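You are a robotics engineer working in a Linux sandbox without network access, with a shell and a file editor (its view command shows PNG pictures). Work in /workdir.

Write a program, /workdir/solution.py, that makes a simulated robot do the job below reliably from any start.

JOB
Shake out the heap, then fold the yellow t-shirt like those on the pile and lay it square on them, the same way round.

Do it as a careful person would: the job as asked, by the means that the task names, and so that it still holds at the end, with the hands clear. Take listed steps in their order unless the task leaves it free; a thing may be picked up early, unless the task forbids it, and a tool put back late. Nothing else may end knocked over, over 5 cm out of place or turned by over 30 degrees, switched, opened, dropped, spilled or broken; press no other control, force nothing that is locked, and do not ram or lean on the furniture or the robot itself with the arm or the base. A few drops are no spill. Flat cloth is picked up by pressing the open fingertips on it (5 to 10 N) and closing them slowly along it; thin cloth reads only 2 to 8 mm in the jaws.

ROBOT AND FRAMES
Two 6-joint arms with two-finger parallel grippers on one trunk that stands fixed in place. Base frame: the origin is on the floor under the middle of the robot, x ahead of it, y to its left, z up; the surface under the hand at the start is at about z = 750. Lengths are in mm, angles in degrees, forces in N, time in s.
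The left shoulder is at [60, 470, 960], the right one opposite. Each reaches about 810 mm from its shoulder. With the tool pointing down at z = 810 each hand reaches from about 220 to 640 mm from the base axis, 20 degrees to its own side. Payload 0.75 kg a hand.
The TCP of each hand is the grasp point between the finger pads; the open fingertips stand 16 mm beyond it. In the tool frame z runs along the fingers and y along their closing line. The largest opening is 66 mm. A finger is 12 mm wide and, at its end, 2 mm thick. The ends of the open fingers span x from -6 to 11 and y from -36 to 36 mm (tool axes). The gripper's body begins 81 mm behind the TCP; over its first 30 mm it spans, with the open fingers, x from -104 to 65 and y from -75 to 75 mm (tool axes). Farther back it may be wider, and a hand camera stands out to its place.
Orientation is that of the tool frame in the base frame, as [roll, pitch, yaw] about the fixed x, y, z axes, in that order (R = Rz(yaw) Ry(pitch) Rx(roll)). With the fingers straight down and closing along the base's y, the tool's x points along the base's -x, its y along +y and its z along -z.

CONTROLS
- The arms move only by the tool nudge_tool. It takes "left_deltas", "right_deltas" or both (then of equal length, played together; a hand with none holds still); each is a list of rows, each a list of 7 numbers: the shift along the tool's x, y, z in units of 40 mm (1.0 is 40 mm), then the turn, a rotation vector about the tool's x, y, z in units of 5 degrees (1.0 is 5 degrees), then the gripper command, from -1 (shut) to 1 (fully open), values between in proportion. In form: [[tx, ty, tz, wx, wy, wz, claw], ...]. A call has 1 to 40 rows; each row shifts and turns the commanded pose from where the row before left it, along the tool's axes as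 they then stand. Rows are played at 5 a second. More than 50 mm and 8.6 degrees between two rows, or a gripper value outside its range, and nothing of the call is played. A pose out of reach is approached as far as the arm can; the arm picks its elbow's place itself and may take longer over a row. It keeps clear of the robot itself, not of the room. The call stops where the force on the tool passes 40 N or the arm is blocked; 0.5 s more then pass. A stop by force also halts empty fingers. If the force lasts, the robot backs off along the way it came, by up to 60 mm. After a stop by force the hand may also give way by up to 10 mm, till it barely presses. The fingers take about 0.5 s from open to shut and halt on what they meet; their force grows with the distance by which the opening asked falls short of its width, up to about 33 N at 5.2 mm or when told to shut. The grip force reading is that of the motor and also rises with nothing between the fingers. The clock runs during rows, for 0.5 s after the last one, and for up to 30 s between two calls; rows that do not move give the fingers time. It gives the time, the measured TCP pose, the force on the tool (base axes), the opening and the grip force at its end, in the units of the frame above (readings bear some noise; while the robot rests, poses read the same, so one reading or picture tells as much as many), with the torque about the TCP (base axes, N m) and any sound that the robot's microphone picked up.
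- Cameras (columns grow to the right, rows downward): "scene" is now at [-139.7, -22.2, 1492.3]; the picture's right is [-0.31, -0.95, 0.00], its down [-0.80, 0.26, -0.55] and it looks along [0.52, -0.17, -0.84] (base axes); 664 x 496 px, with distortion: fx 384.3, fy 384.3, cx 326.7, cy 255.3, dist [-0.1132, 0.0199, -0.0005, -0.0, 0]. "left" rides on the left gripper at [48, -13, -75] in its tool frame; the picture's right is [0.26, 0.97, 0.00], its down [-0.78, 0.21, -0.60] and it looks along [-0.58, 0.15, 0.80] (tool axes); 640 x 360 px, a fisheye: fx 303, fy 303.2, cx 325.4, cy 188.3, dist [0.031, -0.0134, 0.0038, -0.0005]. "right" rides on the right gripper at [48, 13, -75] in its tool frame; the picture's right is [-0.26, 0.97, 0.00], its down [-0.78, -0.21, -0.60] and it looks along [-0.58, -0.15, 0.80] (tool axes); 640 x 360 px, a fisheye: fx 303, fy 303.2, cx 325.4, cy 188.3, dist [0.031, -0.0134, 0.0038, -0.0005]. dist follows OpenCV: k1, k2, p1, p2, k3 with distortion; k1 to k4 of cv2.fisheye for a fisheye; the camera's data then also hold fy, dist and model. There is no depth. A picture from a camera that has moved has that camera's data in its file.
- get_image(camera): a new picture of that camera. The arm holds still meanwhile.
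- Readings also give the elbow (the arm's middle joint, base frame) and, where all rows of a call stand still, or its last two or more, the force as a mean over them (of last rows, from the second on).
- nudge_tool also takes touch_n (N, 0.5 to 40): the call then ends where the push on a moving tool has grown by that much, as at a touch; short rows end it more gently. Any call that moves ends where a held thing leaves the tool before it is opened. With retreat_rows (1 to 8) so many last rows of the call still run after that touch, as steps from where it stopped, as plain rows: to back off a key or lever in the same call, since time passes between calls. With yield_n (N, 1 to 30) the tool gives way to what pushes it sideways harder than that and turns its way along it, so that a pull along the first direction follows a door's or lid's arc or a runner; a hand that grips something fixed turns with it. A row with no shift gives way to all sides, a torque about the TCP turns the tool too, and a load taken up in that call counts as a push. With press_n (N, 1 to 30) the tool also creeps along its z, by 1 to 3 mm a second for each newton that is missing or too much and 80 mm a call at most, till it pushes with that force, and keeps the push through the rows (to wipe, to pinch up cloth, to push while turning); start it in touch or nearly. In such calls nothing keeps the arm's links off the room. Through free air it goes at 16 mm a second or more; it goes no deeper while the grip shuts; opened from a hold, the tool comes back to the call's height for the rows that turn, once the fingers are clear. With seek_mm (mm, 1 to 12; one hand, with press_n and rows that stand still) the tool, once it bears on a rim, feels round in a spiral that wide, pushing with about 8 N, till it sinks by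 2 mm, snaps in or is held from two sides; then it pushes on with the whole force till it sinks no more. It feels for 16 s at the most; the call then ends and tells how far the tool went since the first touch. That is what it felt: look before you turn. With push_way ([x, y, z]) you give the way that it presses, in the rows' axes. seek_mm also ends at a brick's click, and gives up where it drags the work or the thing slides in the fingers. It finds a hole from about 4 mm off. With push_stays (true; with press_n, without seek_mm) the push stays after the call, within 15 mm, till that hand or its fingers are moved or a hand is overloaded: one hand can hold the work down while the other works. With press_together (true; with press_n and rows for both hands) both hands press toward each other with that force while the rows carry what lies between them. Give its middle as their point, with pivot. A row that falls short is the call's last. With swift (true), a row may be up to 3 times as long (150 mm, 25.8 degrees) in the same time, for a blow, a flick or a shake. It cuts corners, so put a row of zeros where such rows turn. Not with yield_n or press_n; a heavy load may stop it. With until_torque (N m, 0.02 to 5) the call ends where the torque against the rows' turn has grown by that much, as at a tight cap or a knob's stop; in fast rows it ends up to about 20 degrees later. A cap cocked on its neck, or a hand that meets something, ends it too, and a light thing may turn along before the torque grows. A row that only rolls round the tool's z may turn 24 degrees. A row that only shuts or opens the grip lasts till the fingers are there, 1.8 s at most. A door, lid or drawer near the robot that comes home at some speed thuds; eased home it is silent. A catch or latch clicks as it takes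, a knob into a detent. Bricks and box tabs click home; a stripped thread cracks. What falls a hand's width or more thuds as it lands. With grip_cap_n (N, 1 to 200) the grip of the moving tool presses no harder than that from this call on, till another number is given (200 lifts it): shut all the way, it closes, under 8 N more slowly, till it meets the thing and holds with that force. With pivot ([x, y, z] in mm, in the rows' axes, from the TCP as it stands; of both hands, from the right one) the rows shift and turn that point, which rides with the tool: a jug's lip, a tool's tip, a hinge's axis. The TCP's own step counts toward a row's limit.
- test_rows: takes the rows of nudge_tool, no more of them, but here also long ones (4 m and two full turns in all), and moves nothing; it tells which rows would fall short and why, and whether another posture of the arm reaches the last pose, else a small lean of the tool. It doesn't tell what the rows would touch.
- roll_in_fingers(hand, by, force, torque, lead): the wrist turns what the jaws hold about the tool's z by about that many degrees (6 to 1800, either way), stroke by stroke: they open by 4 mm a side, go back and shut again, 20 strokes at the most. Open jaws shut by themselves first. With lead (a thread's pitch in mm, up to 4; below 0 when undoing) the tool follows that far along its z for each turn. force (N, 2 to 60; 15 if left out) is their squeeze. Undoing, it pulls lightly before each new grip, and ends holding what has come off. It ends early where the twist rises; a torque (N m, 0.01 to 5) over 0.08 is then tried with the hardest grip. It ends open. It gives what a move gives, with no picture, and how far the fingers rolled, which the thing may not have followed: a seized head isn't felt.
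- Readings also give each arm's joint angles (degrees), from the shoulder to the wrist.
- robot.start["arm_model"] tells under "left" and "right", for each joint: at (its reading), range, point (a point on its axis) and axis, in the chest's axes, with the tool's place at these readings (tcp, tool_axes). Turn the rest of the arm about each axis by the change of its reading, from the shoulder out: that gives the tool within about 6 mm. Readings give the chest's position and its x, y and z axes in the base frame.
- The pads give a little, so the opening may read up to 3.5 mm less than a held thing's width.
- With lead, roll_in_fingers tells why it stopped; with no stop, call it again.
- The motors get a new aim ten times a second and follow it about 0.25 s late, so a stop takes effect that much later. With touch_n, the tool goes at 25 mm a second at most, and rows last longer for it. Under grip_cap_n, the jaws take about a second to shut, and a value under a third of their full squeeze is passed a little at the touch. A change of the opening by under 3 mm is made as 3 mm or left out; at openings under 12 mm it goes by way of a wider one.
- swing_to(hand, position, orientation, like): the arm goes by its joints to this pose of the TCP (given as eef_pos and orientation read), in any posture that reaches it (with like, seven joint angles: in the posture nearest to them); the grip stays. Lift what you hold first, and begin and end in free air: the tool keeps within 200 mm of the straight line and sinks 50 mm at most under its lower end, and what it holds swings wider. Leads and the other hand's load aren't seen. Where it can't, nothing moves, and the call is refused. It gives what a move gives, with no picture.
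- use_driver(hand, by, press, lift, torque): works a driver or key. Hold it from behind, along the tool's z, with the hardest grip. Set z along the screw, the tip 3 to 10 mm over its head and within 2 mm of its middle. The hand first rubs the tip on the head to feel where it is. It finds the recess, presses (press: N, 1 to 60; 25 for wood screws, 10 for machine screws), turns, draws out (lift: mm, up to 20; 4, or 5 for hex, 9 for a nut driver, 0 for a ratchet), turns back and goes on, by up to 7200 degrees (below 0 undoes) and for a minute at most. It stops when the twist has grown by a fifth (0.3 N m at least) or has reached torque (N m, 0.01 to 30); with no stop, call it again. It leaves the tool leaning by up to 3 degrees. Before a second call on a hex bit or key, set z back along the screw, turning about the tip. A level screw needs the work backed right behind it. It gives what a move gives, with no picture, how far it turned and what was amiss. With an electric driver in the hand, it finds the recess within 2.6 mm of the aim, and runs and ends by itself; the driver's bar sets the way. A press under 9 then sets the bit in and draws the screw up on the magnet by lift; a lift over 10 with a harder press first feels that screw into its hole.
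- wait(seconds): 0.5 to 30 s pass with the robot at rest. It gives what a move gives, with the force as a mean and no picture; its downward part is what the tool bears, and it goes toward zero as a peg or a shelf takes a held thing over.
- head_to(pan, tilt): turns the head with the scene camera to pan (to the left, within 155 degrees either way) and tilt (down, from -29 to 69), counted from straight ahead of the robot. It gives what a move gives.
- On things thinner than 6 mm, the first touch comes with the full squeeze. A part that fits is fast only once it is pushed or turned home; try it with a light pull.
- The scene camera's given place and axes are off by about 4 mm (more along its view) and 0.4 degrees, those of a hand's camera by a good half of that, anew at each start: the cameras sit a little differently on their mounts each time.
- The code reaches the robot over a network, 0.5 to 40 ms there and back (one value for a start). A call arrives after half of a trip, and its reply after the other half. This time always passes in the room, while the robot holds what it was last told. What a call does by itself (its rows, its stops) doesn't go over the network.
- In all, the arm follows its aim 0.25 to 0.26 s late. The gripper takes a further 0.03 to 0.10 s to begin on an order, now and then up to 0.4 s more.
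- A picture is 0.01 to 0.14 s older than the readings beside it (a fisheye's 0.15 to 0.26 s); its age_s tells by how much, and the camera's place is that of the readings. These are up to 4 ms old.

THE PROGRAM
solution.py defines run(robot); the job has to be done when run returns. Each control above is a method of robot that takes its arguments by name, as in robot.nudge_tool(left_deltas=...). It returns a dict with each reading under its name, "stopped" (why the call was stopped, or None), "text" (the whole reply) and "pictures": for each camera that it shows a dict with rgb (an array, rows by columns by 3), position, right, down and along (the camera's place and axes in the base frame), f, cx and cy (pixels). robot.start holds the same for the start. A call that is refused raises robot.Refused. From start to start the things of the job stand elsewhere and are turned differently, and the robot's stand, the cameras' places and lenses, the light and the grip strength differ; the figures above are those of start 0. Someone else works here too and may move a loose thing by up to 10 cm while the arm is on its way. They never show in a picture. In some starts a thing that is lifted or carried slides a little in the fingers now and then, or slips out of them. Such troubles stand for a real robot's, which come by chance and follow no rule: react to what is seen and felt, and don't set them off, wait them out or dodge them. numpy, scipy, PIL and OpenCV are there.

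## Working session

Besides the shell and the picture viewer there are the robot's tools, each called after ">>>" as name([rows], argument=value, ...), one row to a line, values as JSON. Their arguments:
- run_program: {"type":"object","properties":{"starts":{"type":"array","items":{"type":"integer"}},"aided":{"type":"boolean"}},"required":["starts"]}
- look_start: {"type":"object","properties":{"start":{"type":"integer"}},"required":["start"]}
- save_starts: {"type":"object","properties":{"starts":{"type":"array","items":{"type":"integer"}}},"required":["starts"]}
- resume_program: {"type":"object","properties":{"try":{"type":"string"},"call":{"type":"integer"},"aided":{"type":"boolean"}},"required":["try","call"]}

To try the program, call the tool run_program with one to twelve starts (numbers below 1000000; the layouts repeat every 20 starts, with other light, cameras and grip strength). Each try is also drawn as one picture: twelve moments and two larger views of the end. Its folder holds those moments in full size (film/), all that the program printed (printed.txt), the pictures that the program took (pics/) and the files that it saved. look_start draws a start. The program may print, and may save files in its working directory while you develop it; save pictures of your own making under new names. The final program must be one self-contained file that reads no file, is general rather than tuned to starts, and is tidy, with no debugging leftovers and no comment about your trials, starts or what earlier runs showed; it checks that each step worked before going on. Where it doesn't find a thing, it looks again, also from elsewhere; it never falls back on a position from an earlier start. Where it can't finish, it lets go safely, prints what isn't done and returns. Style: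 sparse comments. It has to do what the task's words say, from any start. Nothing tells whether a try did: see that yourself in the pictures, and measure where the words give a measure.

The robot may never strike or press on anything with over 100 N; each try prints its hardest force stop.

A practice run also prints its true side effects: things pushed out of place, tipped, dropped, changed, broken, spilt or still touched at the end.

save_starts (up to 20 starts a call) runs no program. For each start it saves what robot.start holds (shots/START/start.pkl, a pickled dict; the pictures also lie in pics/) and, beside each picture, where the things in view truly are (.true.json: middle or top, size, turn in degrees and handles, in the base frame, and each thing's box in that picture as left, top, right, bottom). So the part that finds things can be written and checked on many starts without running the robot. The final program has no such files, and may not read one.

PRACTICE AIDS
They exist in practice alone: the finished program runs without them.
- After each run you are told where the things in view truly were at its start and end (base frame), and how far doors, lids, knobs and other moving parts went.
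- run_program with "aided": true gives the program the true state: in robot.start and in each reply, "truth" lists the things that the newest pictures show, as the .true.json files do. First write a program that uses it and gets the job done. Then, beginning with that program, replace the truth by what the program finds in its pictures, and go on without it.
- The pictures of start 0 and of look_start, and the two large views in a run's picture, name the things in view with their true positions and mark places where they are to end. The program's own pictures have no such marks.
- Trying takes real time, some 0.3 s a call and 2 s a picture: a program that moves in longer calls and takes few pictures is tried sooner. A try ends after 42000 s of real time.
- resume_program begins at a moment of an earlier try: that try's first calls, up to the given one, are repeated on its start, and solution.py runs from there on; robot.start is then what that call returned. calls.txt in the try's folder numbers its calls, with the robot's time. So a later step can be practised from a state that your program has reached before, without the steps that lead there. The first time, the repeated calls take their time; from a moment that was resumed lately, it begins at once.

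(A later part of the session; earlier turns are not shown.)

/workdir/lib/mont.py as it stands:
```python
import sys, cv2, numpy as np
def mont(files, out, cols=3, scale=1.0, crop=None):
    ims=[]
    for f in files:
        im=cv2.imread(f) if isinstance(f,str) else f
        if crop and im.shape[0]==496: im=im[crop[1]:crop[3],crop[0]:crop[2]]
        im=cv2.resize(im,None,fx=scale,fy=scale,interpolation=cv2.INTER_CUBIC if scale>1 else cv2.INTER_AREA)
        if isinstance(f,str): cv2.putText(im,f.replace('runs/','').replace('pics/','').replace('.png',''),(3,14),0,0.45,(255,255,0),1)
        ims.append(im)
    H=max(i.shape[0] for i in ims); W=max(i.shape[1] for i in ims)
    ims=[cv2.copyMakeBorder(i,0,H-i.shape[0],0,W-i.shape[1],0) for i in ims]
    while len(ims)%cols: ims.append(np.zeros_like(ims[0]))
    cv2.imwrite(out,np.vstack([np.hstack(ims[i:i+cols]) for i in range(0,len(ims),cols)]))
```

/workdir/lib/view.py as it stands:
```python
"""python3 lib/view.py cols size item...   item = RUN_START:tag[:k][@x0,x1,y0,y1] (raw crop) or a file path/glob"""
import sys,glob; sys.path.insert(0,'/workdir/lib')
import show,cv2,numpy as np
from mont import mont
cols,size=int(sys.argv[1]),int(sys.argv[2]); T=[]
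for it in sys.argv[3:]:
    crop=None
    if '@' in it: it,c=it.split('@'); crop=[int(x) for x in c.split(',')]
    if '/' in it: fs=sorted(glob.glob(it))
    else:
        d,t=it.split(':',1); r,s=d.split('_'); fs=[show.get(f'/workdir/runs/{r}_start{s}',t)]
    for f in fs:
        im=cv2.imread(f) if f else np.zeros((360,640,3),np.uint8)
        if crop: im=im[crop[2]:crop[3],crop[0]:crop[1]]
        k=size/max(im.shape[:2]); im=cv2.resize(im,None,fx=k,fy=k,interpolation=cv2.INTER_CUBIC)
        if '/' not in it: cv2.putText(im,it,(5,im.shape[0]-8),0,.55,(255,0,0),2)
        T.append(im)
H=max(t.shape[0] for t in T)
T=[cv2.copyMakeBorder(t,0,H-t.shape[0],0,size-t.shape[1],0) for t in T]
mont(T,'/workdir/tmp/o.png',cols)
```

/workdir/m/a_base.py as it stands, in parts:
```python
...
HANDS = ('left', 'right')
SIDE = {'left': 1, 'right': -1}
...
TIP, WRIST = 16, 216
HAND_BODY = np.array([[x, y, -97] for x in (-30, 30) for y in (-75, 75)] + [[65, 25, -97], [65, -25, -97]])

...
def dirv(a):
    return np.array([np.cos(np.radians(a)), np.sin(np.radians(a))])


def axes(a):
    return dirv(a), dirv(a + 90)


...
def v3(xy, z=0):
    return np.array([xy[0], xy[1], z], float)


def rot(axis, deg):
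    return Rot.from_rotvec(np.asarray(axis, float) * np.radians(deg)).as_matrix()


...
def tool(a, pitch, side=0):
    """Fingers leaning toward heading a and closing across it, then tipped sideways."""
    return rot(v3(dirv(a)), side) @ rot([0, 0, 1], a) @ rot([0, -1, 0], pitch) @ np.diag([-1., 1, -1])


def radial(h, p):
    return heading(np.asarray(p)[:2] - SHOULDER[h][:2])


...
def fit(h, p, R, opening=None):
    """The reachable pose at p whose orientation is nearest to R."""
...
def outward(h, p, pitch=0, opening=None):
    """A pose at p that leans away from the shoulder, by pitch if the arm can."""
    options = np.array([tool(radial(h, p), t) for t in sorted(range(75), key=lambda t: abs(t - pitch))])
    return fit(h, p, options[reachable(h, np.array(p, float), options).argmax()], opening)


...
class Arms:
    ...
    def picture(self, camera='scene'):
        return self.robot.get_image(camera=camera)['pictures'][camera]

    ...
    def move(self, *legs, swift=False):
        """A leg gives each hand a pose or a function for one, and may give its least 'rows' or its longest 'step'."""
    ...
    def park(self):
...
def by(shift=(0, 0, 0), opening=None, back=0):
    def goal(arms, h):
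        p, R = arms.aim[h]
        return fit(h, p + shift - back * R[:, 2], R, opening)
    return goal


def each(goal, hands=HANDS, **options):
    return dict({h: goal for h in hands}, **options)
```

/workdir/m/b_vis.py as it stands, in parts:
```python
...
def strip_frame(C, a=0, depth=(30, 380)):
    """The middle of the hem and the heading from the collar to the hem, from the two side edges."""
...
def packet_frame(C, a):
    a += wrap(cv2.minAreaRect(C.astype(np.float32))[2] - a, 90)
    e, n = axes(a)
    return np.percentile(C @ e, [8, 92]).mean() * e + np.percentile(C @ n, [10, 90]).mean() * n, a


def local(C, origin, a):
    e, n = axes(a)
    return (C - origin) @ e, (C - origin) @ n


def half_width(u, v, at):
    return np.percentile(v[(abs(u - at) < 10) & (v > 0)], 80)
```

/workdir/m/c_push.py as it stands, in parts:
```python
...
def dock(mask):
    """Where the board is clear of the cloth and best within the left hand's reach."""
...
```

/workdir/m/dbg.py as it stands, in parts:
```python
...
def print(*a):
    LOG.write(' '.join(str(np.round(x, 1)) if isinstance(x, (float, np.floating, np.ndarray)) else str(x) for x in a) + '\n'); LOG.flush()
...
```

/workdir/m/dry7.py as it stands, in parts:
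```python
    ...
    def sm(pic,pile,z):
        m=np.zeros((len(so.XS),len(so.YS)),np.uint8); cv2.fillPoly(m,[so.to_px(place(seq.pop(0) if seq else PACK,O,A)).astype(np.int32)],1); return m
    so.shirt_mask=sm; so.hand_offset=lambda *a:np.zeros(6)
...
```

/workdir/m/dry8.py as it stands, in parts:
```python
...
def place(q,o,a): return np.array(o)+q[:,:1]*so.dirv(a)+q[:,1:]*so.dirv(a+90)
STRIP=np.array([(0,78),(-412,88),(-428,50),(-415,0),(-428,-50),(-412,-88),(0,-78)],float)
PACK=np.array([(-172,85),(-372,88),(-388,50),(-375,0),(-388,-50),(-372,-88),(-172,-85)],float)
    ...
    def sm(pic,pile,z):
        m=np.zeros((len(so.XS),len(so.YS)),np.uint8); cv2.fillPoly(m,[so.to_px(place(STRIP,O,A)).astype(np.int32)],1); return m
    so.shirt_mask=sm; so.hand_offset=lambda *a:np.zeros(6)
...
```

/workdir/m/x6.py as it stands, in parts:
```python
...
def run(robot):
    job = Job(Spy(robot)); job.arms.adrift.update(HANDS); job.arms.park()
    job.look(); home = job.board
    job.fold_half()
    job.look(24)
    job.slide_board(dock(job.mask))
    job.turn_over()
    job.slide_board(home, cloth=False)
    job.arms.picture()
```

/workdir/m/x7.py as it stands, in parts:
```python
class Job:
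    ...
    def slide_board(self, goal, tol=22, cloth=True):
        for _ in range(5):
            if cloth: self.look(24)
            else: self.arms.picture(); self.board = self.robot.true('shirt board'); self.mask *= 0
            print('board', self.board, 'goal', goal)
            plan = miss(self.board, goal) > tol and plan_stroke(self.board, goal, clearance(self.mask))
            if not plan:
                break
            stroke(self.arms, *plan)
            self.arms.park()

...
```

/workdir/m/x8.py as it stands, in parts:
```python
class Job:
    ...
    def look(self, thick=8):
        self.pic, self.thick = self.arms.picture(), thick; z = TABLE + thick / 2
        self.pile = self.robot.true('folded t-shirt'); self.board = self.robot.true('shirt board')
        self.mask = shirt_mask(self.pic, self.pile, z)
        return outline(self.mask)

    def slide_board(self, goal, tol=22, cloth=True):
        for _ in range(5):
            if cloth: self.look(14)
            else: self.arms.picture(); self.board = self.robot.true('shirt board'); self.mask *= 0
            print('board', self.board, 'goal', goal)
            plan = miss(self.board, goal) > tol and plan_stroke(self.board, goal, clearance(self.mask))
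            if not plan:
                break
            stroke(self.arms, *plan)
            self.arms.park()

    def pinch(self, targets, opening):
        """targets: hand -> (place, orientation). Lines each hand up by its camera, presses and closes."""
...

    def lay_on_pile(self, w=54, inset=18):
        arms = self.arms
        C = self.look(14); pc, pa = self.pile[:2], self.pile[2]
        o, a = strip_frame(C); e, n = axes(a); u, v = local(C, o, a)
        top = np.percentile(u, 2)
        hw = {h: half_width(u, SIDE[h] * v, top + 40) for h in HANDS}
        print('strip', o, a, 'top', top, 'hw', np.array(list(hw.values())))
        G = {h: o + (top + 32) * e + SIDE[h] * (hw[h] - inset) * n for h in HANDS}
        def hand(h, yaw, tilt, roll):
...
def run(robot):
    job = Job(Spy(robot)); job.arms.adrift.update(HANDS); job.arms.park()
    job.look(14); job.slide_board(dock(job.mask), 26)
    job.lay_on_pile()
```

```bash
cd /workdir; cat runs/019_start3/log.txt | tail -62 | grep -v get_image; ls runs/019_start3/pics | grep png | tail -14 | tr '\n' ' '; S=($(ls runs/019_start3/pics/*_scene.png | tail -4)); python3 lib/view.py 2 640 "${S[0]}@280,560,40,380" "${S[1]}@280,560,140,380" "${S[2]}@300,520,200,380" "${S[3]}@330,500,220,370" "$(ls runs/019_start3/pics/*_left.png | tail -1)" "$(ls runs/019_start3/pics/*_right.png | tail -1)"
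```

```text
    r [248, -85, 753] lag [0, -3, 3] F [-1, -1, 4] w 15.9 q [28, 23, 33]
#25 nudge_tool pinch<lay_on_pile dt 9 09:06 clock 97.0 stop None
    l [250, 42, 753] lag [1, 3, 0] F [-1, 3, 2] w 15.2 q [43, 18, 23]
    r [248, -85, 753] lag [0, -3, 3] F [-4, -8, 10] w 16.3 q [28, 23, 34]
#26 nudge_tool press<pinch<lay_on_pile dt 11 09:06 clock 98.2 stop None
    l [250, 41, 752] lag [1, 2, 3] F [-3, 7, 8] w 15.5 q [44, 18, 21]
    r [249, -84, 753] lag [1, -2, 4] F [-4, -10, 11] w 16.3 q [27, 22, 34]
#27 nudge_tool press<pinch<lay_on_pile dt 7 09:06 clock 99.0 stop None
    l [250, 41, 752] lag [1, 2, 6] F [-4, 11, 13] w 15.9 q [44, 18, 21]
#28 nudge_tool pinch<lay_on_pile dt 13 09:06 clock 99.9 stop None
    l [254, 34, 750] lag [5, -4, 10] F [-4, 8, 10] w 3.7 q [46, 17, 20]
    r [250, -80, 752] lag [2, 2, 8] F [-3, -5, 11] w 4.1 q [28, 22, 33]
#31 nudge_tool lay_on_pile dt 53 09:07 clock 103.7 stop None
    l [449, 48, 1214] lag [1, 4, -2] F [-11, 6, -8] w 3.7 q [56, 70, 104]
    r [447, -81, 1213] lag [-3, 0, -3] F [-10, -4, -6] w 3.7 q [59, 75, 100]
    T [[471, 55, 822], [464, -109, 819], [503, -101, 1100], [515, 62, 1095]] [418.0, -14.0, 1215.0] 0.1 1251.0
#33 nudge_tool lay_on_pile dt 33 09:08 clock 105.8 stop None
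    l [431, -176, 1215] lag [-2, -2, -1] F [-10, 12, 0] w 3.7 q [98, 32, 47]
    r [444, -300, 1210] lag [5, -1, -6] F [6, 0, 3] w 3.7 q [67, 100, 82]
    T [[451, -209, 824], [462, -287, 816], [495, -296, 1090], [489, -151, 1101]] [412.0, -236.0, 1223.0] 0.1 1246.0
#37 nudge_tool lay_on_pile dt 37 09:08 clock 108.8 stop None
    l [256, -184, 1003] lag [3, 0, -15] F [6, -13, -2] w 3.3 q [41, 25, 122]
    r [259, -306, 1018] lag [0, 2, 0] F [5, 1, 0] w 3.7 q [60, 85, 51]
    T [[451, -212, 816], [454, -312, 820], [310, -305, 894], [283, -134, 881]] [236.0, -243.0, 997.0] 0.3 1042.0
#39 nudge_tool lay_on_pile dt 52 09:09 clock 112.1 stop None
    l [452, -172, 828] lag [3, 1, 4] F [2, -2, 2] w 3.3 q [55, 32, 142]
    r [452, -298, 825] lag [-3, 0, 1] F [-6, 0, 2] w 3.3 q [61, 63, 131]
    T [[452, -212, 808], [443, -320, 807], [408, -300, 821], [393, -146, 815]] [477.0, -237.0, 818.0] 0.3 859.0
#43 nudge_tool lay_on_pile dt 31 09:10 clock 114.1 stop None
    l [442, -106, 894] lag [-1, 0, -15] F [9, -10, -5] w 21.5 q [65, 33, 129]
    r [451, -359, 903] lag [-8, 4, -9] F [0, 0, -4] w 21.8 q [52, 76, 139]
#44 swing_to park<lay_on_pile dt 5 09:10 clock 116.7 stop None
    l [291, 499, 1026] lag [-152, 605, 118] F [7, 0, 2] w 21.5 q [0, 88, -17]
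#45 swing_to park<lay_on_pile dt 4 09:10 clock 119.4 stop None
    r [291, -501, 1026] lag [-168, -138, 114] F [5, -1, 2] w 21.8 q [0, 88, -17]
#46 nudge_tool park<lay_on_pile dt 3 09:10 clock 120.7 stop None
    l [290, 500, 1026] lag [0, 0, -4] F [6, 1, 3] w 45.5 q [0, 88, -17]
    r [291, -501, 1026] lag [1, -1, -4] F [0, 0, 1] w 45.9 q [0, 88, -17]
    T [[453, -211, 811], [444, -319, 809], [408, -301, 821], [391, -145, 815]] [487.0, -228.0, 799.0] 0.3 844.0
#48 nudge_tool lay_on_pile dt 3 09:10 clock 122.4 stop None
    l [363, -106, 889] lag [2, 5, -11] F [-7, 12, -1] w 65.5 q [0, 52, 0]
#50 nudge_tool park<lay_on_pile dt 3 09:10 clock 124.0 stop None
    l [289, 497, 1017] lag [-1, -3, -13] F [0, 1, -3] w 45.5 q [0, 86, -17]
    r [291, -501, 1026] lag [1, -1, -4] F [3, 0, 1] w 45.9 q [0, 88, -17]
#51 nudge_tool lay_on_pile dt 2 09:10 clock 125.5 stop None
    r [373, -368, 896] lag [-2, 2, -4] F [0, -1, 4] w 65.9 q [0, 24, 1]
#53 nudge_tool park<lay_on_pile dt 2 09:10 clock 126.5 stop None
    l [289, 498, 1018] lag [-1, -2, -12] F [0, -2, -3] w 45.5 q [0, 87, -17]
    r [287, -497, 1018] lag [-3, 3, -12] F [-2, 1, -3] w 45.9 q [0, 86, -17]
072_right.png 084_left.png 085_right.png 088_scene.png 090_scene.png 091_left.png 092_right.png 094_scene.png 096_scene.png 097_left.png 098_right.png 104_scene.png 106_left.png 109_right.png 
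```

View /workdir/tmp/o.png

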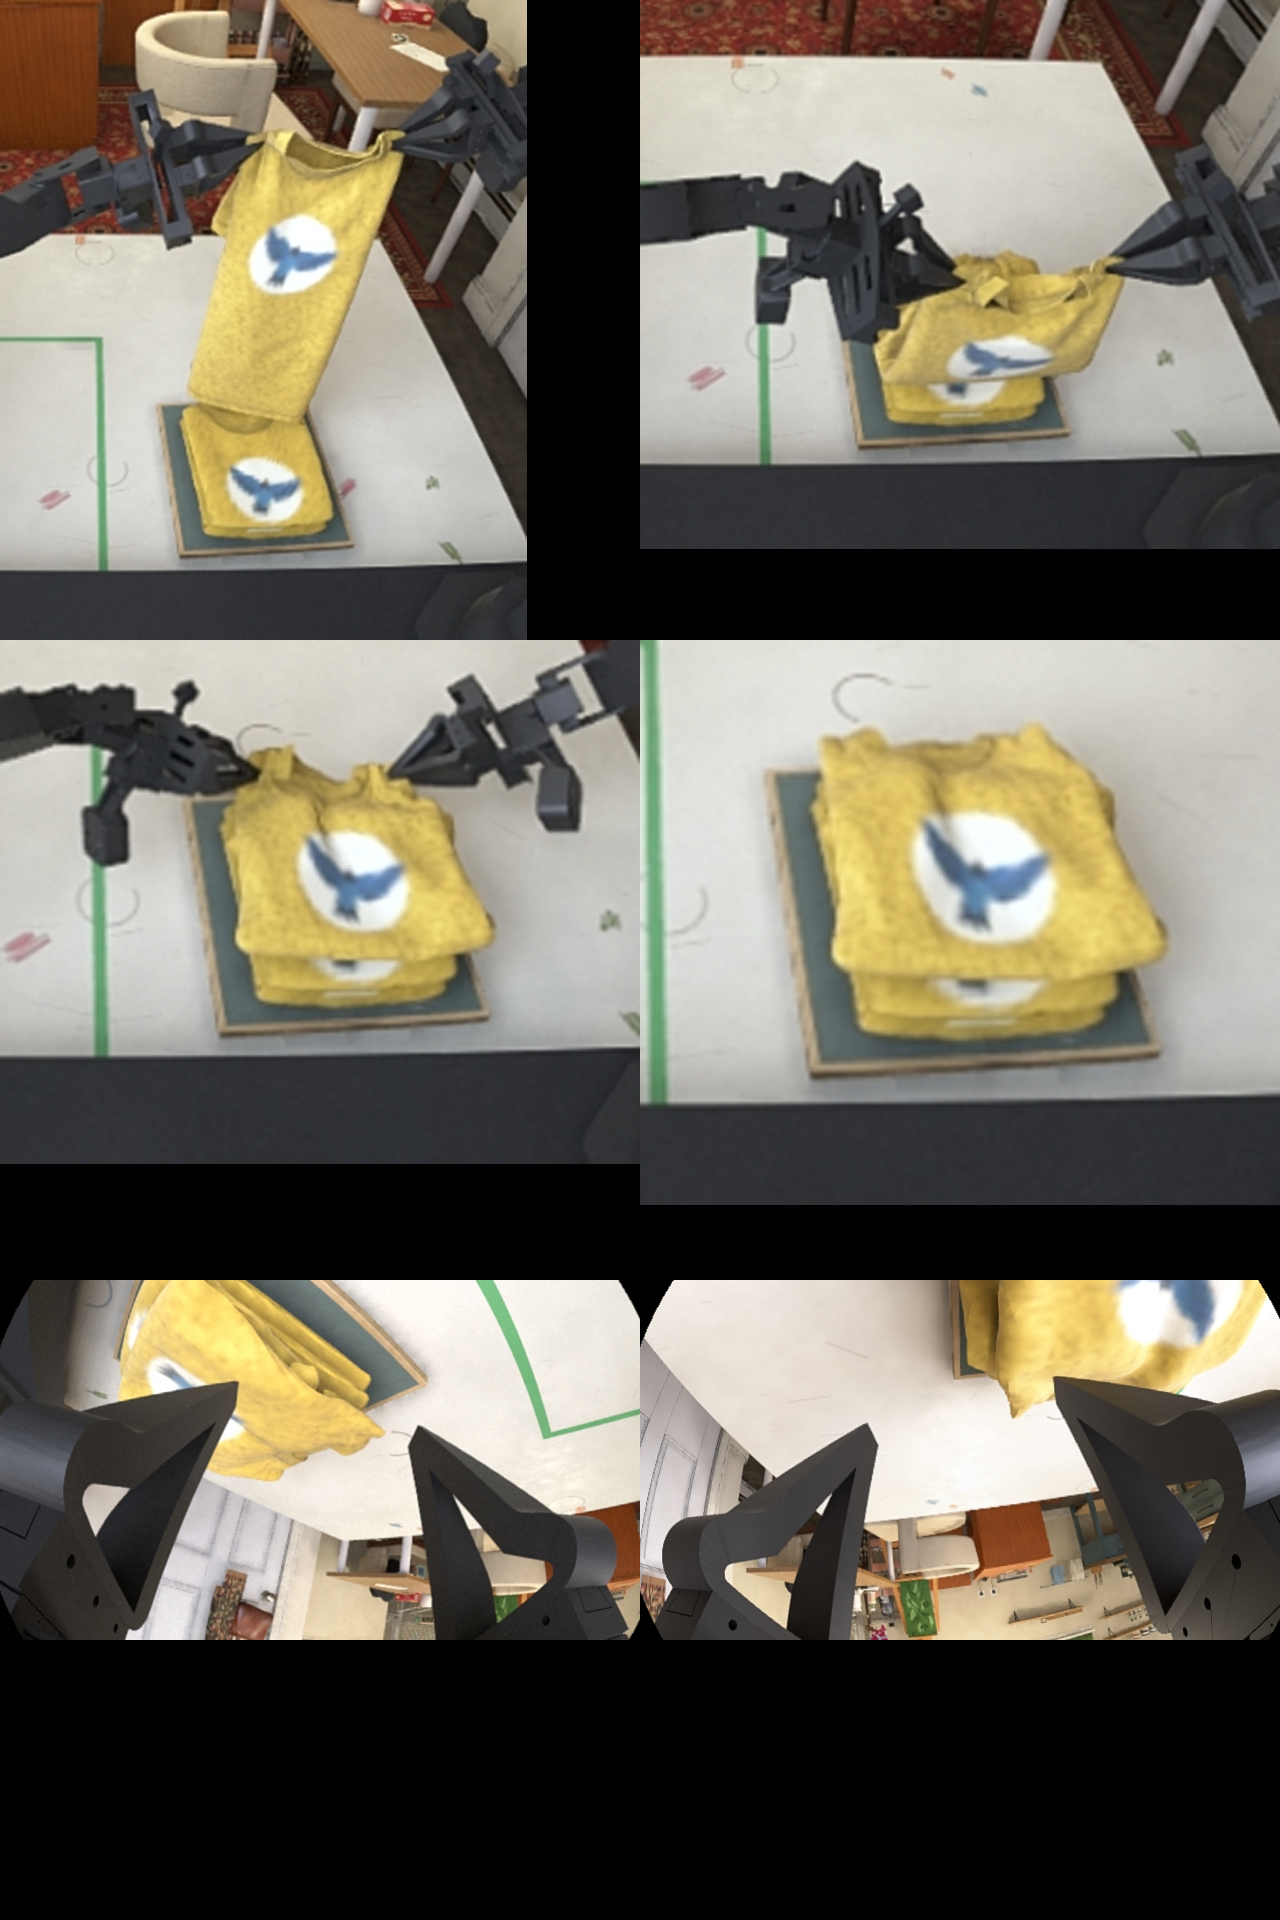

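```bash
cd /workdir; cat > m/tv.py <<'E'
"""python3 m/tv.py z cx cy yaw pic.png ... : top views with the pile's rectangle"""
import sys,json,glob,cv2,numpy as np
ns={}; exec(open('/workdir/m/a_base.py').read()+open('/workdir/m/b_vis.py').read(),ns)
def load(f):
    d=json.load(open(f[:-4]+'.json')); d={k:(np.array(v) if isinstance(v,list) else v) for k,v in d.items()}
    d['rgb']=cv2.imread(f)[...,::-1].copy(); return d
def top(pic,z,c,a,half=(170,150),k=2,box=(114.5,94.5)):
    e,n=ns['axes'](a); U,V=np.meshgrid(np.arange(half[0],-half[0],-1/k),np.arange(half[1],-half[1],-1/k),indexing='ij')
    im=ns['sample'](pic,np.array(c)+U[...,None]*e+V[...,None]*n,z)[...,::-1].astype(np.uint8).copy()
    for d,col in ((0,(0,0,255)),(25,(255,0,0)),(-25,(255,0,0))):
        cv2.rectangle(im,(int(k*(half[1]-box[1]-d)),int(k*(half[0]-box[0]-d))),(int(k*(half[1]+box[1]+d)),int(k*(half[0]+box[0]+d))),col,1)
    return im
if __name__=='__main__':
    z,x,y,a=map(float,sys.argv[1:5])
    cv2.imwrite('/workdir/tmp/o.png',np.hstack([top(load(f),z,(x,y),a) for f in sys.argv[5:]]))
E
cat runs/019_start3/pics/104_scene.json; python3 m/tv.py 804 368 -240 3 runs/019_start3/pics/069_scene.png; cp tmp/o.png tmp/a.png; python3 m/tv.py 824 368 -240 3 runs/019_start3/pics/104_scene.png; python3 -c "
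import cv2,numpy as np
cv2.imwrite('tmp/o.png',np.hstack([cv2.imread('tmp/a.png'),cv2.imread('tmp/o.png')]))"; ls runs/019_start3/pics | head -12
```

```text
{"position": [-129.2, 0.1, 1501.2], "right": [0.0006, -1.0, 0.0], "down": [-0.7662, -0.0004, -0.6426], "along": [0.6426, 0.0004, -0.7662], "f": 328.0, "cx": 326.7, "cy": 255.3, "fy": 328.1, "dist": [-0.1132, 0.0199, -0.0005, -0.0, 0], "model": "radial", "age_s": 0.023}055_scene.json
055_scene.png
056_scene.json
056_scene.png
068_scene.json
068_scene.png
069_scene.json
069_scene.png
071_left.json
071_left.png
072_right.json
072_right.png
```

View /workdir/tmp/o.png

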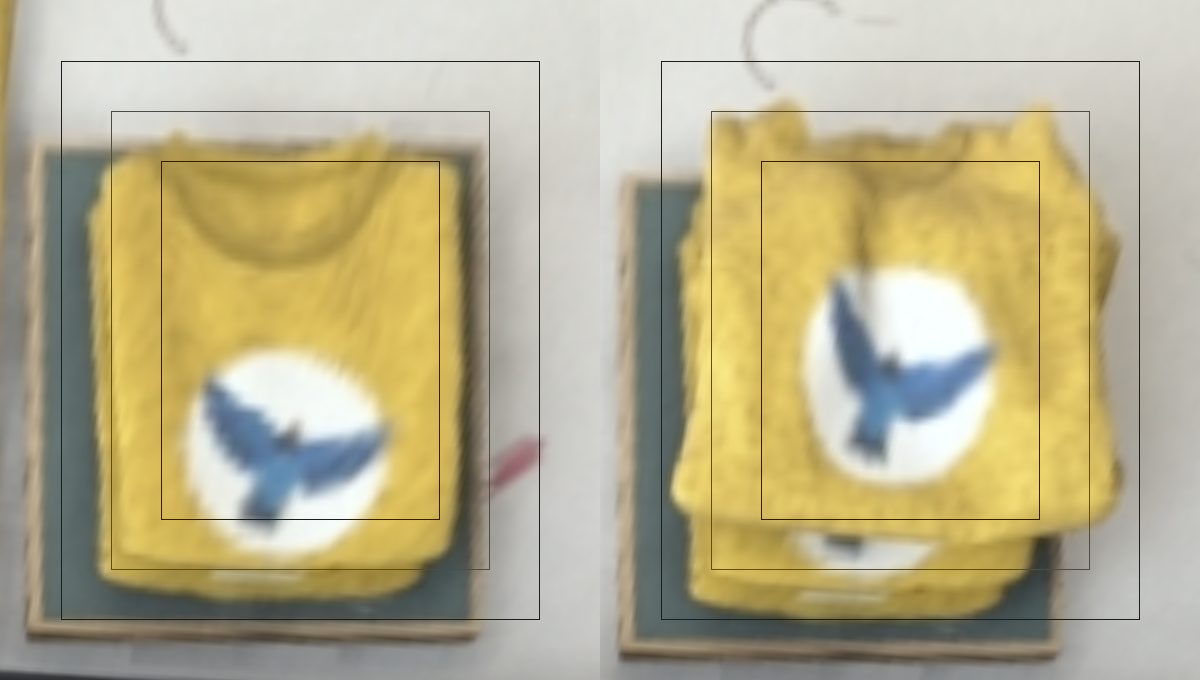

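```bash
cd /workdir; python3 - <<'E'
s=open('m/a_base.py').read()
s=s.replace("HAND_BODY = np.array([[x, y, -97] for x in (-30, 30) for y in (-75, 75)] + [[65, 25, -97], [65, -25, -97]])","HAND_BODY = np.array([[x, s * y, -97] for x, y in ((-104, 25), (-30, 75), (30, 75), (65, 25)) for s in (-1, 1)])")
s=s.replace("def radial(",'''def sideways(h, a, tilt, roll):
    """Fingers leaning in from the hand's own side of an axis a; they close across that axis at roll 0 and 180."""
    return tool(a - SIDE[h] * 90, tilt) @ rot([0, 0, 1], SIDE[h] * (90 - roll))


def radial(''')
open('m/a_base.py','w').write(s)
s=open('m/x8.py').read()
i=s.index('    def lay_on_pile'); j=s.index('def run')
new='''    def take_sides(self, C, o, a, at, tilt, roll, w=54, inset=18):
        e, n = axes(a); u, v = local(C, o, a)
        hw = {h: half_width(u, SIDE[h] * v, at) for h in HANDS}
        print('hw', np.array(list(hw.values())))
        G = self.pinch({h: (o + at * e + SIDE[h] * (hw[h] - inset) * n, sideways(h, a, tilt[h], roll)) for h in HANDS}, w)
        self.arms.picture('left'); self.arms.picture('right')
        return {h: G[h] - o - at * e for h in HANDS}, {h: (G[h] - o - at * e) @ n for h in HANDS}

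    def let_go_sides(self, a):
        n = dirv(a + 90)
        self.arms.move(each(by((0, 0, 5), 22), rows=2), dict({h: by(v3(SIDE[h] * 42 * n, 4)) for h in HANDS}, step=16), each(by((0, 0, 60), back=30)))
        self.arms.park()

    def fold_half(self, want=219):
        arms = self.arms
        C = self.look(14)
        o, a = strip_frame(C); e, n = axes(a)
        G, _ = self.take_sides(C, o, a, -28, {'left': 20, 'right': 20}, 180, 50)
        def at(u, z, tilt, roll):
            return dict({h: fit(h, v3(o + u * e + G[h] + SIDE[h] * 2 * n, z), sideways(h, a, tilt, roll)) for h in HANDS}, step=36)
        arms.move(at(-28, 810, 25, 170), at(-28, 925, 45, 120))
        u, v = local(self.look(14), o, a)
        top = u[abs(v) < 62].min()
        du = top + 52
        print('strip', o, a, 'top', top, 'du', du)
        arms.move(at(du * .4, 905, 50, 85), at(du * .78, 860, 50, 45), at(du * .96, 815, 50, 20), at(du, 785, 50, 15))
        for _ in range(2):
            u, v = local(self.look(30), o, a)
            length = np.median(u[(abs(v) < 55) & (u > top + 150)]) - top
            print('length', length)
            if abs(length - want) < 5: break
            du += 1.5 * np.clip(want - length, -15, 15)
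            arms.move(at(du, 790, 50, 15), at(du, 785, 50, 15))
        arms.picture('left'); arms.picture('right')
        self.let_go_sides(a)
        self.hem = o + du * e

    def turn_over(self):
        arms = self.arms
        C = self.look(24); pc, pa = self.pile[:2], self.pile[2]
        c, a = packet_frame(C, 0); e, n = axes(a); u, v = local(C, c, a)
        top, end = u[abs(v) < 62].min(), np.median(u[(u > 60) & (abs(v) < 55)])
        grip = (self.hem - c) @ e + 2
        L = end - grip
        print('packet', c, a, 'top', top, 'end', end, 'grip', grip)
        _, V = self.take_sides(C, c, a, grip, {'left': 24, 'right': 19}, 0)
        def at(m, yaw, z, tilt, roll):
            return dict({h: fit(h, v3(m + (V[h] + SIDE[h] * 3) * dirv(yaw + 90), z), sideways(h, yaw, tilt, roll)) for h in HANDS}, step=36)
        m = c + grip * e
        arms.move(at(m + 5 * e, a, 790, 26, 10), at(m + .25 * L * e, a, 755 + .65 * L, 50, 50), at(m + .7 * L * e, a, 765 + L, 62, 85), at(m + .7 * L * e, a, 835 + L, 62, 90))
        arms.picture()
        pe = dirv(pa); foot = pc - ((end - top) / 2 - 10) * pe
        arms.move(at(foot, pa, 835 + L, 62, 90), {}, {}, at(foot, pa, 803 + L, 62, 90))
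        arms.picture(); arms.picture('left')
        R = L - 12
        arms.move(*[at(foot + R * np.sin(np.radians(t)) * pe, pa, 820 + (R - 5) * np.cos(np.radians(t)), 60 - t / 9, 90 + t) for t in (20, 40, 60, 78, 90)])
        arms.picture(); arms.picture('left'); arms.picture('right')
        self.let_go_sides(pa)
        arms.picture()
        for h in HANDS:
            p = v3(pc + SIDE[h] * 130 * dirv(pa + 90), 900)
            arms.move({h: outward(h, p, 30, 66)}, swift=True); arms.picture(h); arms.park()

'''
s=s[:i]+new+s[j:]
s=s.replace("    job.look(14); job.slide_board(dock(job.mask), 26)\n    job.lay_on_pile()","    job.fold_half()\n    job.look(24); job.slide_board(dock(job.mask), 30)\n    job.turn_over()").replace("self.look(14)\n            else","self.look(24)\n            else")
open('m/x9.py','w').write(s)
d=open('m/dry8.py').read()
d=d.replace("place(STRIP,","place(seq.pop(0) if seq else PACK,").replace("seq=[]","seq=[STRIP,STRIP+[45,0]]")
open('m/dry9.py','w').write(d)
E
cat m/a_base.py m/b_vis.py m/c_push.py m/dbg.py m/x9.py > solution.py; python3 m/dry9.py 650 -10 0 3; grep -v "^#\|TEXT\|^    T" tmp/log.txt | awk 'NR>4' | head -90; rm -f log.txt
```

```text
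['pinch:543', 'take_sides:551'] {'left low': (5, 2)}
['pinch:543', 'take_sides:551'] {'left low': (15, 1)}
['fold_half:572', 'run:612'] {'left short': (137, (13, [320, 64, 795], [44, 32, 117, 103, 34, -175])), 'right short': (146, (13, [320, -84, 795], [42, 31, 120, 103, 36, -175]))}
['fold_half:579', 'run:612'] {'left short': (127, (1, [334, 64, 795], [43, 33, 115, 99, 35, -175])), 'right short': (137, (1, [334, -84, 795], [40, 32, 118, 100, 36, -175]))}
['fold_half:579', 'run:612'] {'left short': (118, (1, [349, 64, 795], [41, 34, 112, 96, 35, -175])), 'right short': (128, (1, [349, -84, 795], [39, 33, 115, 96, 37, -175]))}
['let_go_sides:557', 'fold_half:581'] {'left short': (130, (4, [349, 106, 804], [36, 30, 119, 94, 38, -175])), 'right short': (138, (4, [349, -126, 804], [34, 29, 121, 94, 40, -175]))}
  stroke right 14 [ 419. -434.   29.] -> [ 346. -247.] -6
3 time 65
hw [78. 78.]
    l [622, 71, 846] lag [0, 0, 0] F [0, 0, 0] w 50.0 q [24, 59, 19]
    r [622, -91, 846] lag [0, 0, 0] F [0, 0, 0] w 50.0 q [14, 61, 23]
   align left [0. 0. 0. 0. 0. 0.]
   align right [0. 0. 0. 0. 0. 0.]
    l [622, 50, 771] lag [0, 0, 0] F [0, 0, 0] w 50.0 q [26, 40, 13]
    r [622, -70, 767] lag [0, 0, 0] F [0, 0, 0] w 50.0 q [13, 46, 22]
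    l [622, 50, 748] lag [0, 0, 0] F [0, 0, 27] w 50.0 q [27, 38, 11]
    r [622, -70, 746] lag [0, 0, 0] F [0, 0, 33] w 50.0 q [14, 44, 21]
    l [622, 50, 737] lag [0, 0, 0] F [0, 0, 61] w 16.0 q [31, 36, 7]
    r [622, -70, 737] lag [0, 0, 0] F [0, 0, 59] w 16.0 q [17, 42, 19]
    l [622, 50, 730] lag [0, 0, 0] F [0, 0, 80] w 3 q [36, 33, 2]
    r [622, -70, 732] lag [0, 0, 0] F [0, 0, 76] w 3 q [17, 41, 18]
    l [622, 52, 925] lag [0, 0, 0] F [0, 0, 0] w 3 q [51, 62, -54]
    r [622, -72, 925] lag [0, 0, 0] F [0, 0, 0] w 3 q [40, 65, -49]
strip [650. -10.] -0.0 top -381.6 du -329.6
    l [320, 52, 785] lag [0, 0, 0] F [0, 0, 0] w 3 q [103, 34, -175]
    r [320, -72, 785] lag [0, 0, 0] F [0, 0, 0] w 3 q [103, 36, -175]
length 209.6
    l [334, 52, 785] lag [0, 0, 0] F [0, 0, 0] w 3 q [99, 35, -175]
    r [334, -72, 785] lag [0, 0, 0] F [0, 0, 0] w 3 q [100, 36, -175]
length 209.6
    l [349, 52, 785] lag [0, 0, 0] F [0, 0, 0] w 3 q [96, 35, -175]
    r [349, -72, 785] lag [0, 0, 0] F [0, 0, 0] w 3 q [96, 37, -175]
    l [349, 117, 873] lag [0, 0, 0] F [0, 0, 0] w 22.0 q [78, 41, -175]
    r [349, -137, 873] lag [0, 0, 0] F [0, 0, 0] w 22.0 q [78, 43, -175]
    l [290, 500, 1030] lag [0, 0, 0] F [0, 0, 0] w 46.0 q [0, 88, -18]
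    r [290, -500, 1030] lag [0, 0, 0] F [0, 0, 0] w 46.0 q [0, 88, -18]
board [ 419. -434.   29.] goal [ 340. -235.    0.]
    r [458, -586, 762] lag [0, 0, 0] F [0, 0, 0] w 66.0 q [10, 61, 34]
    r [458, -586, 759] lag [0, 0, 0] F [0, 0, 0] w 66.0 q [10, 60, 34]
    r [458, -586, 756] lag [0, 0, 0] F [0, 0, 2] w 66.0 q [10, 60, 34]
    r [458, -586, 754] lag [0, 0, 0] F [0, 0, 10] w 66.0 q [10, 60, 34]
    r [292, -367, 758] lag [0, 0, 0] F [0, 0, 0] w 66.0 q [37, 23, 74]
    r [288, -407, 930] lag [0, 0, 0] F [0, 0, 0] w 66.0 q [15, 65, 93]
    l [290, 500, 1030] lag [0, 0, 0] F [0, 0, 0] w 46.0 q [0, 88, -18]
    r [290, -500, 1030] lag [0, 0, 0] F [0, 0, 0] w 46.0 q [0, 88, -17]
board [ 345.7 -247.    -6.2] goal [ 340. -235.    0.]
packet [372.6  -9. ] 0.0 top -110.0 end 105.4 grip -22.0
hw [87. 87.]
    l [351, 84, 845] lag [0, 0, 0] F [0, 0, 0] w 54.0 q [26, 40, -152]
    r [351, -98, 847] lag [0, 0, 0] F [0, 0, 0] w 54.0 q [19, 44, -146]
   align left [0. 0. 0. 0. 0. 0.]
   align right [0. 0. 0. 0. 0. 0.]
    l [351, 60, 769] lag [0, 0, 0] F [0, 0, 0] w 54.0 q [31, 32, -157]
    r [351, -78, 767] lag [0, 0, 0] F [0, 0, 0] w 54.0 q [23, 34, -150]
    l [351, 60, 763] lag [0, 0, 0] F [0, 0, 0] w 54.0 q [32, 31, -158]
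    r [351, -78, 761] lag [0, 0, 0] F [0, 0, 0] w 54.0 q [23, 34, -150]
    l [351, 60, 757] lag [0, 0, 0] F [0, 0, 0] w 54.0 q [33, 30, -159]
    r [351, -78, 756] lag [0, 0, 0] F [0, 0, 3] w 54.0 q [24, 33, -151]
    l [351, 60, 751] lag [0, 0, 0] F [0, 0, 18] w 54.0 q [33, 30, -159]
    r [351, -78, 751] lag [0, 0, 0] F [0, 0, 18] w 54.0 q [24, 32, -151]
    l [351, 60, 741] lag [0, 0, 0] F [0, 0, 49] w 16.0 q [35, 28, -161]
    r [351, -78, 742] lag [0, 0, 0] F [0, 0, 44] w 16.0 q [25, 31, -152]
    l [351, 60, 735] lag [0, 0, 0] F [0, 0, 66] w 3 q [35, 28, -162]
    r [351, -78, 737] lag [0, 0, 0] F [0, 0, 59] w 3 q [25, 31, -152]
    l [440, 63, 962] lag [0, 0, 0] F [0, 0, 0] w 3 q [76, 52, -107]
    r [440, -81, 962] lag [0, 0, 0] F [0, 0, 0] w 3 q [76, 54, -109]
    l [256, -165, 930] lag [0, 0, 0] F [0, 0, 0] w 3 q [79, 29, -94]
    r [241, -308, 930] lag [0, 0, 0] F [0, 0, 0] w 3 q [69, 71, -138]
    l [371, -177, 820] lag [0, 0, 0] F [0, 0, 0] w 3 q [47, 43, 23]
    r [356, -321, 820] lag [0, 0, 0] F [0, 0, 0] w 3 q [72, 53, -57]
    l [378, -113, 908] lag [0, 0, 0] F [0, 0, 0] w 22.0 q [50, 45, 17]
    r [349, -385, 908] lag [0, 0, 0] F [0, 0, 0] w 22.0 q [54, 69, -42]
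    l [290, 500, 1030] lag [0, 0, 0] F [0, 0, 0] w 46.0 q [0, 88, -17]
    r [290, -500, 1030] lag [0, 0, 0] F [0, 0, 0] w 46.0 q [0, 88, -17]
    l [360, -118, 900] lag [0, 0, 0] F [0, 0, 0] w 66.0 q [0, 52, 0]
    l [290, 500, 1030] lag [0, 0, 0] F [0, 0, 0] w 46.0 q [0, 88, -18]
    r [290, -500, 1030] lag [0, 0, 0] F [0, 0, 0] w 46.0 q [0, 88, -17]
    r [332, -376, 900] lag [0, 0, 0] F [0, 0, 0] w 66.0 q [0, 25, 0]
    l [290, 500, 1030] lag [0, 0, 0] F [0, 0, 0] w 46.0 q [0, 88, -18]
    r [290, -500, 1030] lag [0, 0, 0] F [0, 0, 0] w 46.0 q [0, 88, -17]
```

```bash
cd /workdir; python3 - <<'E'
s=open('m/x9.py').read()
s=s.replace("at(du * .4, 905, 50, 85), at(du * .78, 860, 50, 45), at(du * .96, 815, 50, 20), at(du, 785, 50, 15)","at(du * .4, 905, 50, 90), at(du * .78, 860, 45, 55), at(du * .96, 815, 40, 40), at(du, 783, 36, 36)").replace("790, 50, 15","788, 36, 36").replace("785, 50, 15","783, 36, 36")
open('m/x9.py','w').write(s)
E
cat m/a_base.py m/b_vis.py m/c_push.py m/dbg.py m/x9.py > solution.py; python3 m/dry9.py 650 -10 0 3; grep -v "^#\|TEXT\|^    T" tmp/log.txt | grep -A10 ^strip; rm -f log.txt
```

```text
['pinch:543', 'take_sides:551'] {'left low': (5, 2)}
['pinch:543', 'take_sides:551'] {'left low': (15, 1)}
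  stroke right 14 [ 419. -434.   29.] -> [ 346. -247.] -6
3 time 64
strip [650. -10.] -0.0 top -381.6 du -329.6
    l [320, 52, 783] lag [0, 0, 0] F [0, 0, 0] w 3 q [66, 25, -154]
    r [320, -72, 783] lag [0, 0, 0] F [0, 0, 0] w 3 q [69, 26, -159]
length 209.6
    l [334, 52, 783] lag [0, 0, 0] F [0, 0, 0] w 3 q [64, 27, -152]
    r [334, -72, 783] lag [0, 0, 0] F [0, 0, 0] w 3 q [67, 27, -157]
length 209.6
    l [349, 52, 783] lag [0, 0, 0] F [0, 0, 0] w 3 q [61, 28, -151]
    r [349, -72, 783] lag [0, 0, 0] F [0, 0, 0] w 3 q [64, 28, -156]
    l [349, 112, 876] lag [0, 0, 0] F [0, 0, 0] w 22.0 q [48, 38, -140]
    r [349, -132, 876] lag [0, 0, 0] F [0, 0, 0] w 22.0 q [49, 39, -144]
```

>>> resume_program(try="008_start3", call=39, aided=true)

```text
start 3: the program crashed; ended at 79 s after 10 calls; force stops 1, the hardest at 40 N; side effects: bird shirt is still touched; picture: runs/020_start3/film.png
truly, at the start (base frame, mm): t-shirt middle [410.0, -9.0, 780.0], its own corners (two of the hem, then the upper outer ends) [[392.0, -28.0, 762.0], [416.0, -27.0, 751.0], [502.0, -63.0, 751.0], [343.0, 70.0, 766.0]], the middle of its top edge [448.0, 31.0, 752.0], 21% lying open; folded t-shirt middle [420.0, -435.0, 793.0], turned -60.0 degrees; folded t-shirt middle [420.0, -437.0, 772.0], turned -62.0 degrees; shirt board middle [419.0, -434.0, 756.0], turned -61.0 degrees
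truly, at the end (base frame, mm): t-shirt middle [417.0, -20.0, 758.0], its own corners (two of the hem, then the upper outer ends) [[640.0, 2.0, 769.0], [636.0, -36.0, 766.0], [343.0, -88.0, 769.0], [344.0, 46.0, 774.0]], the middle of its top edge [223.0, -19.0, 752.0], 45% lying open; napkin middle [812.0, 377.0, 768.0], its own corners [[848.0, 411.0, 751.0], [892.0, 328.0, 751.0], [817.0, 450.0, 751.0], [777.0, 470.0, 751.0]], 22% lying open; shirt board middle [419.0, -434.0, 756.0], turned -61.0 degrees; folded t-shirt middle [420.0, -435.0, 793.0], turned -60.0 degrees; folded t-shirt middle [420.0, -437.0, 772.0], turned -62.0 degrees
Traceback (most recent call last):
  File "solution.py", line 612, in run
    job.fold_half()
    ~~~~~~~~~~~~~^^
  File "solution.py", line 564, in fold_half
    G, _ = self.take_sides(C, o, a, -28, {'left': 20, 'right': 20}, 180, 50)
           ~~~~~~~~~~~~~~~^^^^^^^^^^^^^^^^^^^^^^^^^^^^^^^^^^^^^^^^^^^^^^^^^^
  File "solution.py", line 551, in take_sides
    G = self.pinch({h: (o + at * e + SIDE[h] * (hw[h] - inset) * n, sideways(h, a, tilt[h], roll)) for h in HANDS}, w)
  File "solution.py", line 543, in pinch
    arms.move(dict({h: by((0, 0, -2.5 - slope[h] * (before - after)), after) for h in targets}, rows=1 + (before - after) // 16))
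    ~~~~~~~~~^^^^^^^^^^^^^^^^^^^^^^^^^^^^^^^^^^^^^^^^^^^^^^^^^^^^^^^^^^^^^^^^^^^^^^^^^^^^^^^^^^^^^^^^^^^^^^^^^^^^^^^^^^^^^^^^^^^^
  File "solution.py", line 165, in move
    raise Trouble(stop)
<run_path>.Trouble: stopped in row 3 (left hand): the force on the tool passed its limit at 40 N (the readings are from after the stop); the commanded pose is now the measured one
```

```bash
cd /workdir; cat runs/020_start3/log.txt | tail -24; python3 lib/view.py 2 640 'runs/020_start3/pics/*_left.png' 'runs/020_start3/pics/*_right.png' 'runs/020_start3/film/11_*@200,480,100,380' 'runs/020_start3/film.png@640,1280,600,1000'
```

```text
#3 nudge_tool park dt 2 09:15 clock 72.1 stop None
    l [286, 500, 1025] lag [-4, 0, -5] F [-5, 0, -2] w 45.9 q [0, 88, -18]
    r [286, -500, 1024] lag [-4, 0, -6] F [-4, 0, -4] w 45.9 q [0, 88, -18]
#4 get_image look<fold_half.s dt 2 09:15 clock None stop None
    T [[640, 2, 769], [636, -33, 767], [343, -88, 769], [344, 46, 774]] [223.0, -19.0, 752.0] 0.5 789.0
hw [81.  83.1]
#5 nudge_tool pinch<take_sides<fold_half dt 5 09:15 clock 75.5 stop None
    l [614, 73, 831] lag [-8, 1, -15] F [-17, 9, 2] w 48.8 q [28, 60, 18]
    r [621, -99, 831] lag [-4, -2, -15] F [-16, -10, 1] w 48.8 q [14, 62, 22]
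#6 get_image pinch<take_sides<fold_half.l dt 2 09:15 clock None stop None
   align left [ 8.2  4.   0.9 -0.5 -2.2  2.3]
#7 get_image pinch<take_sides<fold_half.r dt 2 09:15 clock None stop None
   align right [ 6.5  4.6  1.9  4.4 -1.8 -0.3]
#8 nudge_tool pinch<take_sides<fold_half dt 7 09:15 clock 77.0 stop None
    l [608, 49, 762] lag [-6, 0, -7] F [-10, 6, 8] w 48.8 q [17, 46, 22]
    r [615, -82, 761] lag [-2, -1, -6] F [6, 3, 8] w 48.8 q [14, 53, 22]
#9 nudge_tool press<pinch<take_sides dt 1 09:15 clock 77.7 stop None
    l [609, 48, 762] lag [-5, 0, 3] F [-18, 12, 17] w 48.8 q [17, 46, 22]
    r [616, -82, 761] lag [-2, -1, 2] F [-10, -7, 15] w 48.8 q [15, 53, 22]
#10 nudge_tool pinch<take_sides<fold_half dt 12 09:15 clock 78.7 stop stopped in row 3 (left hand): the force on the tool passed its limit at 40 N (the readings are from after the stop); the commanded pose is now the measured one
    TEXT stops so far: 1, the hardest at 40 N
    TEXT stopped in row 3 (left hand): the force on the tool passed its limit at 40 N (the readings are from after the stop); the commanded pose is now the measured one
    l [613, 51, 754] lag [-1, 3, 5] F [-2, 2, 1] w 15.5 q [18, 45, 22]
    r [617, -86, 755] lag [0, -5, 6] F [-11, -7, 0] w 14.8 q [15, 53, 21]
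```

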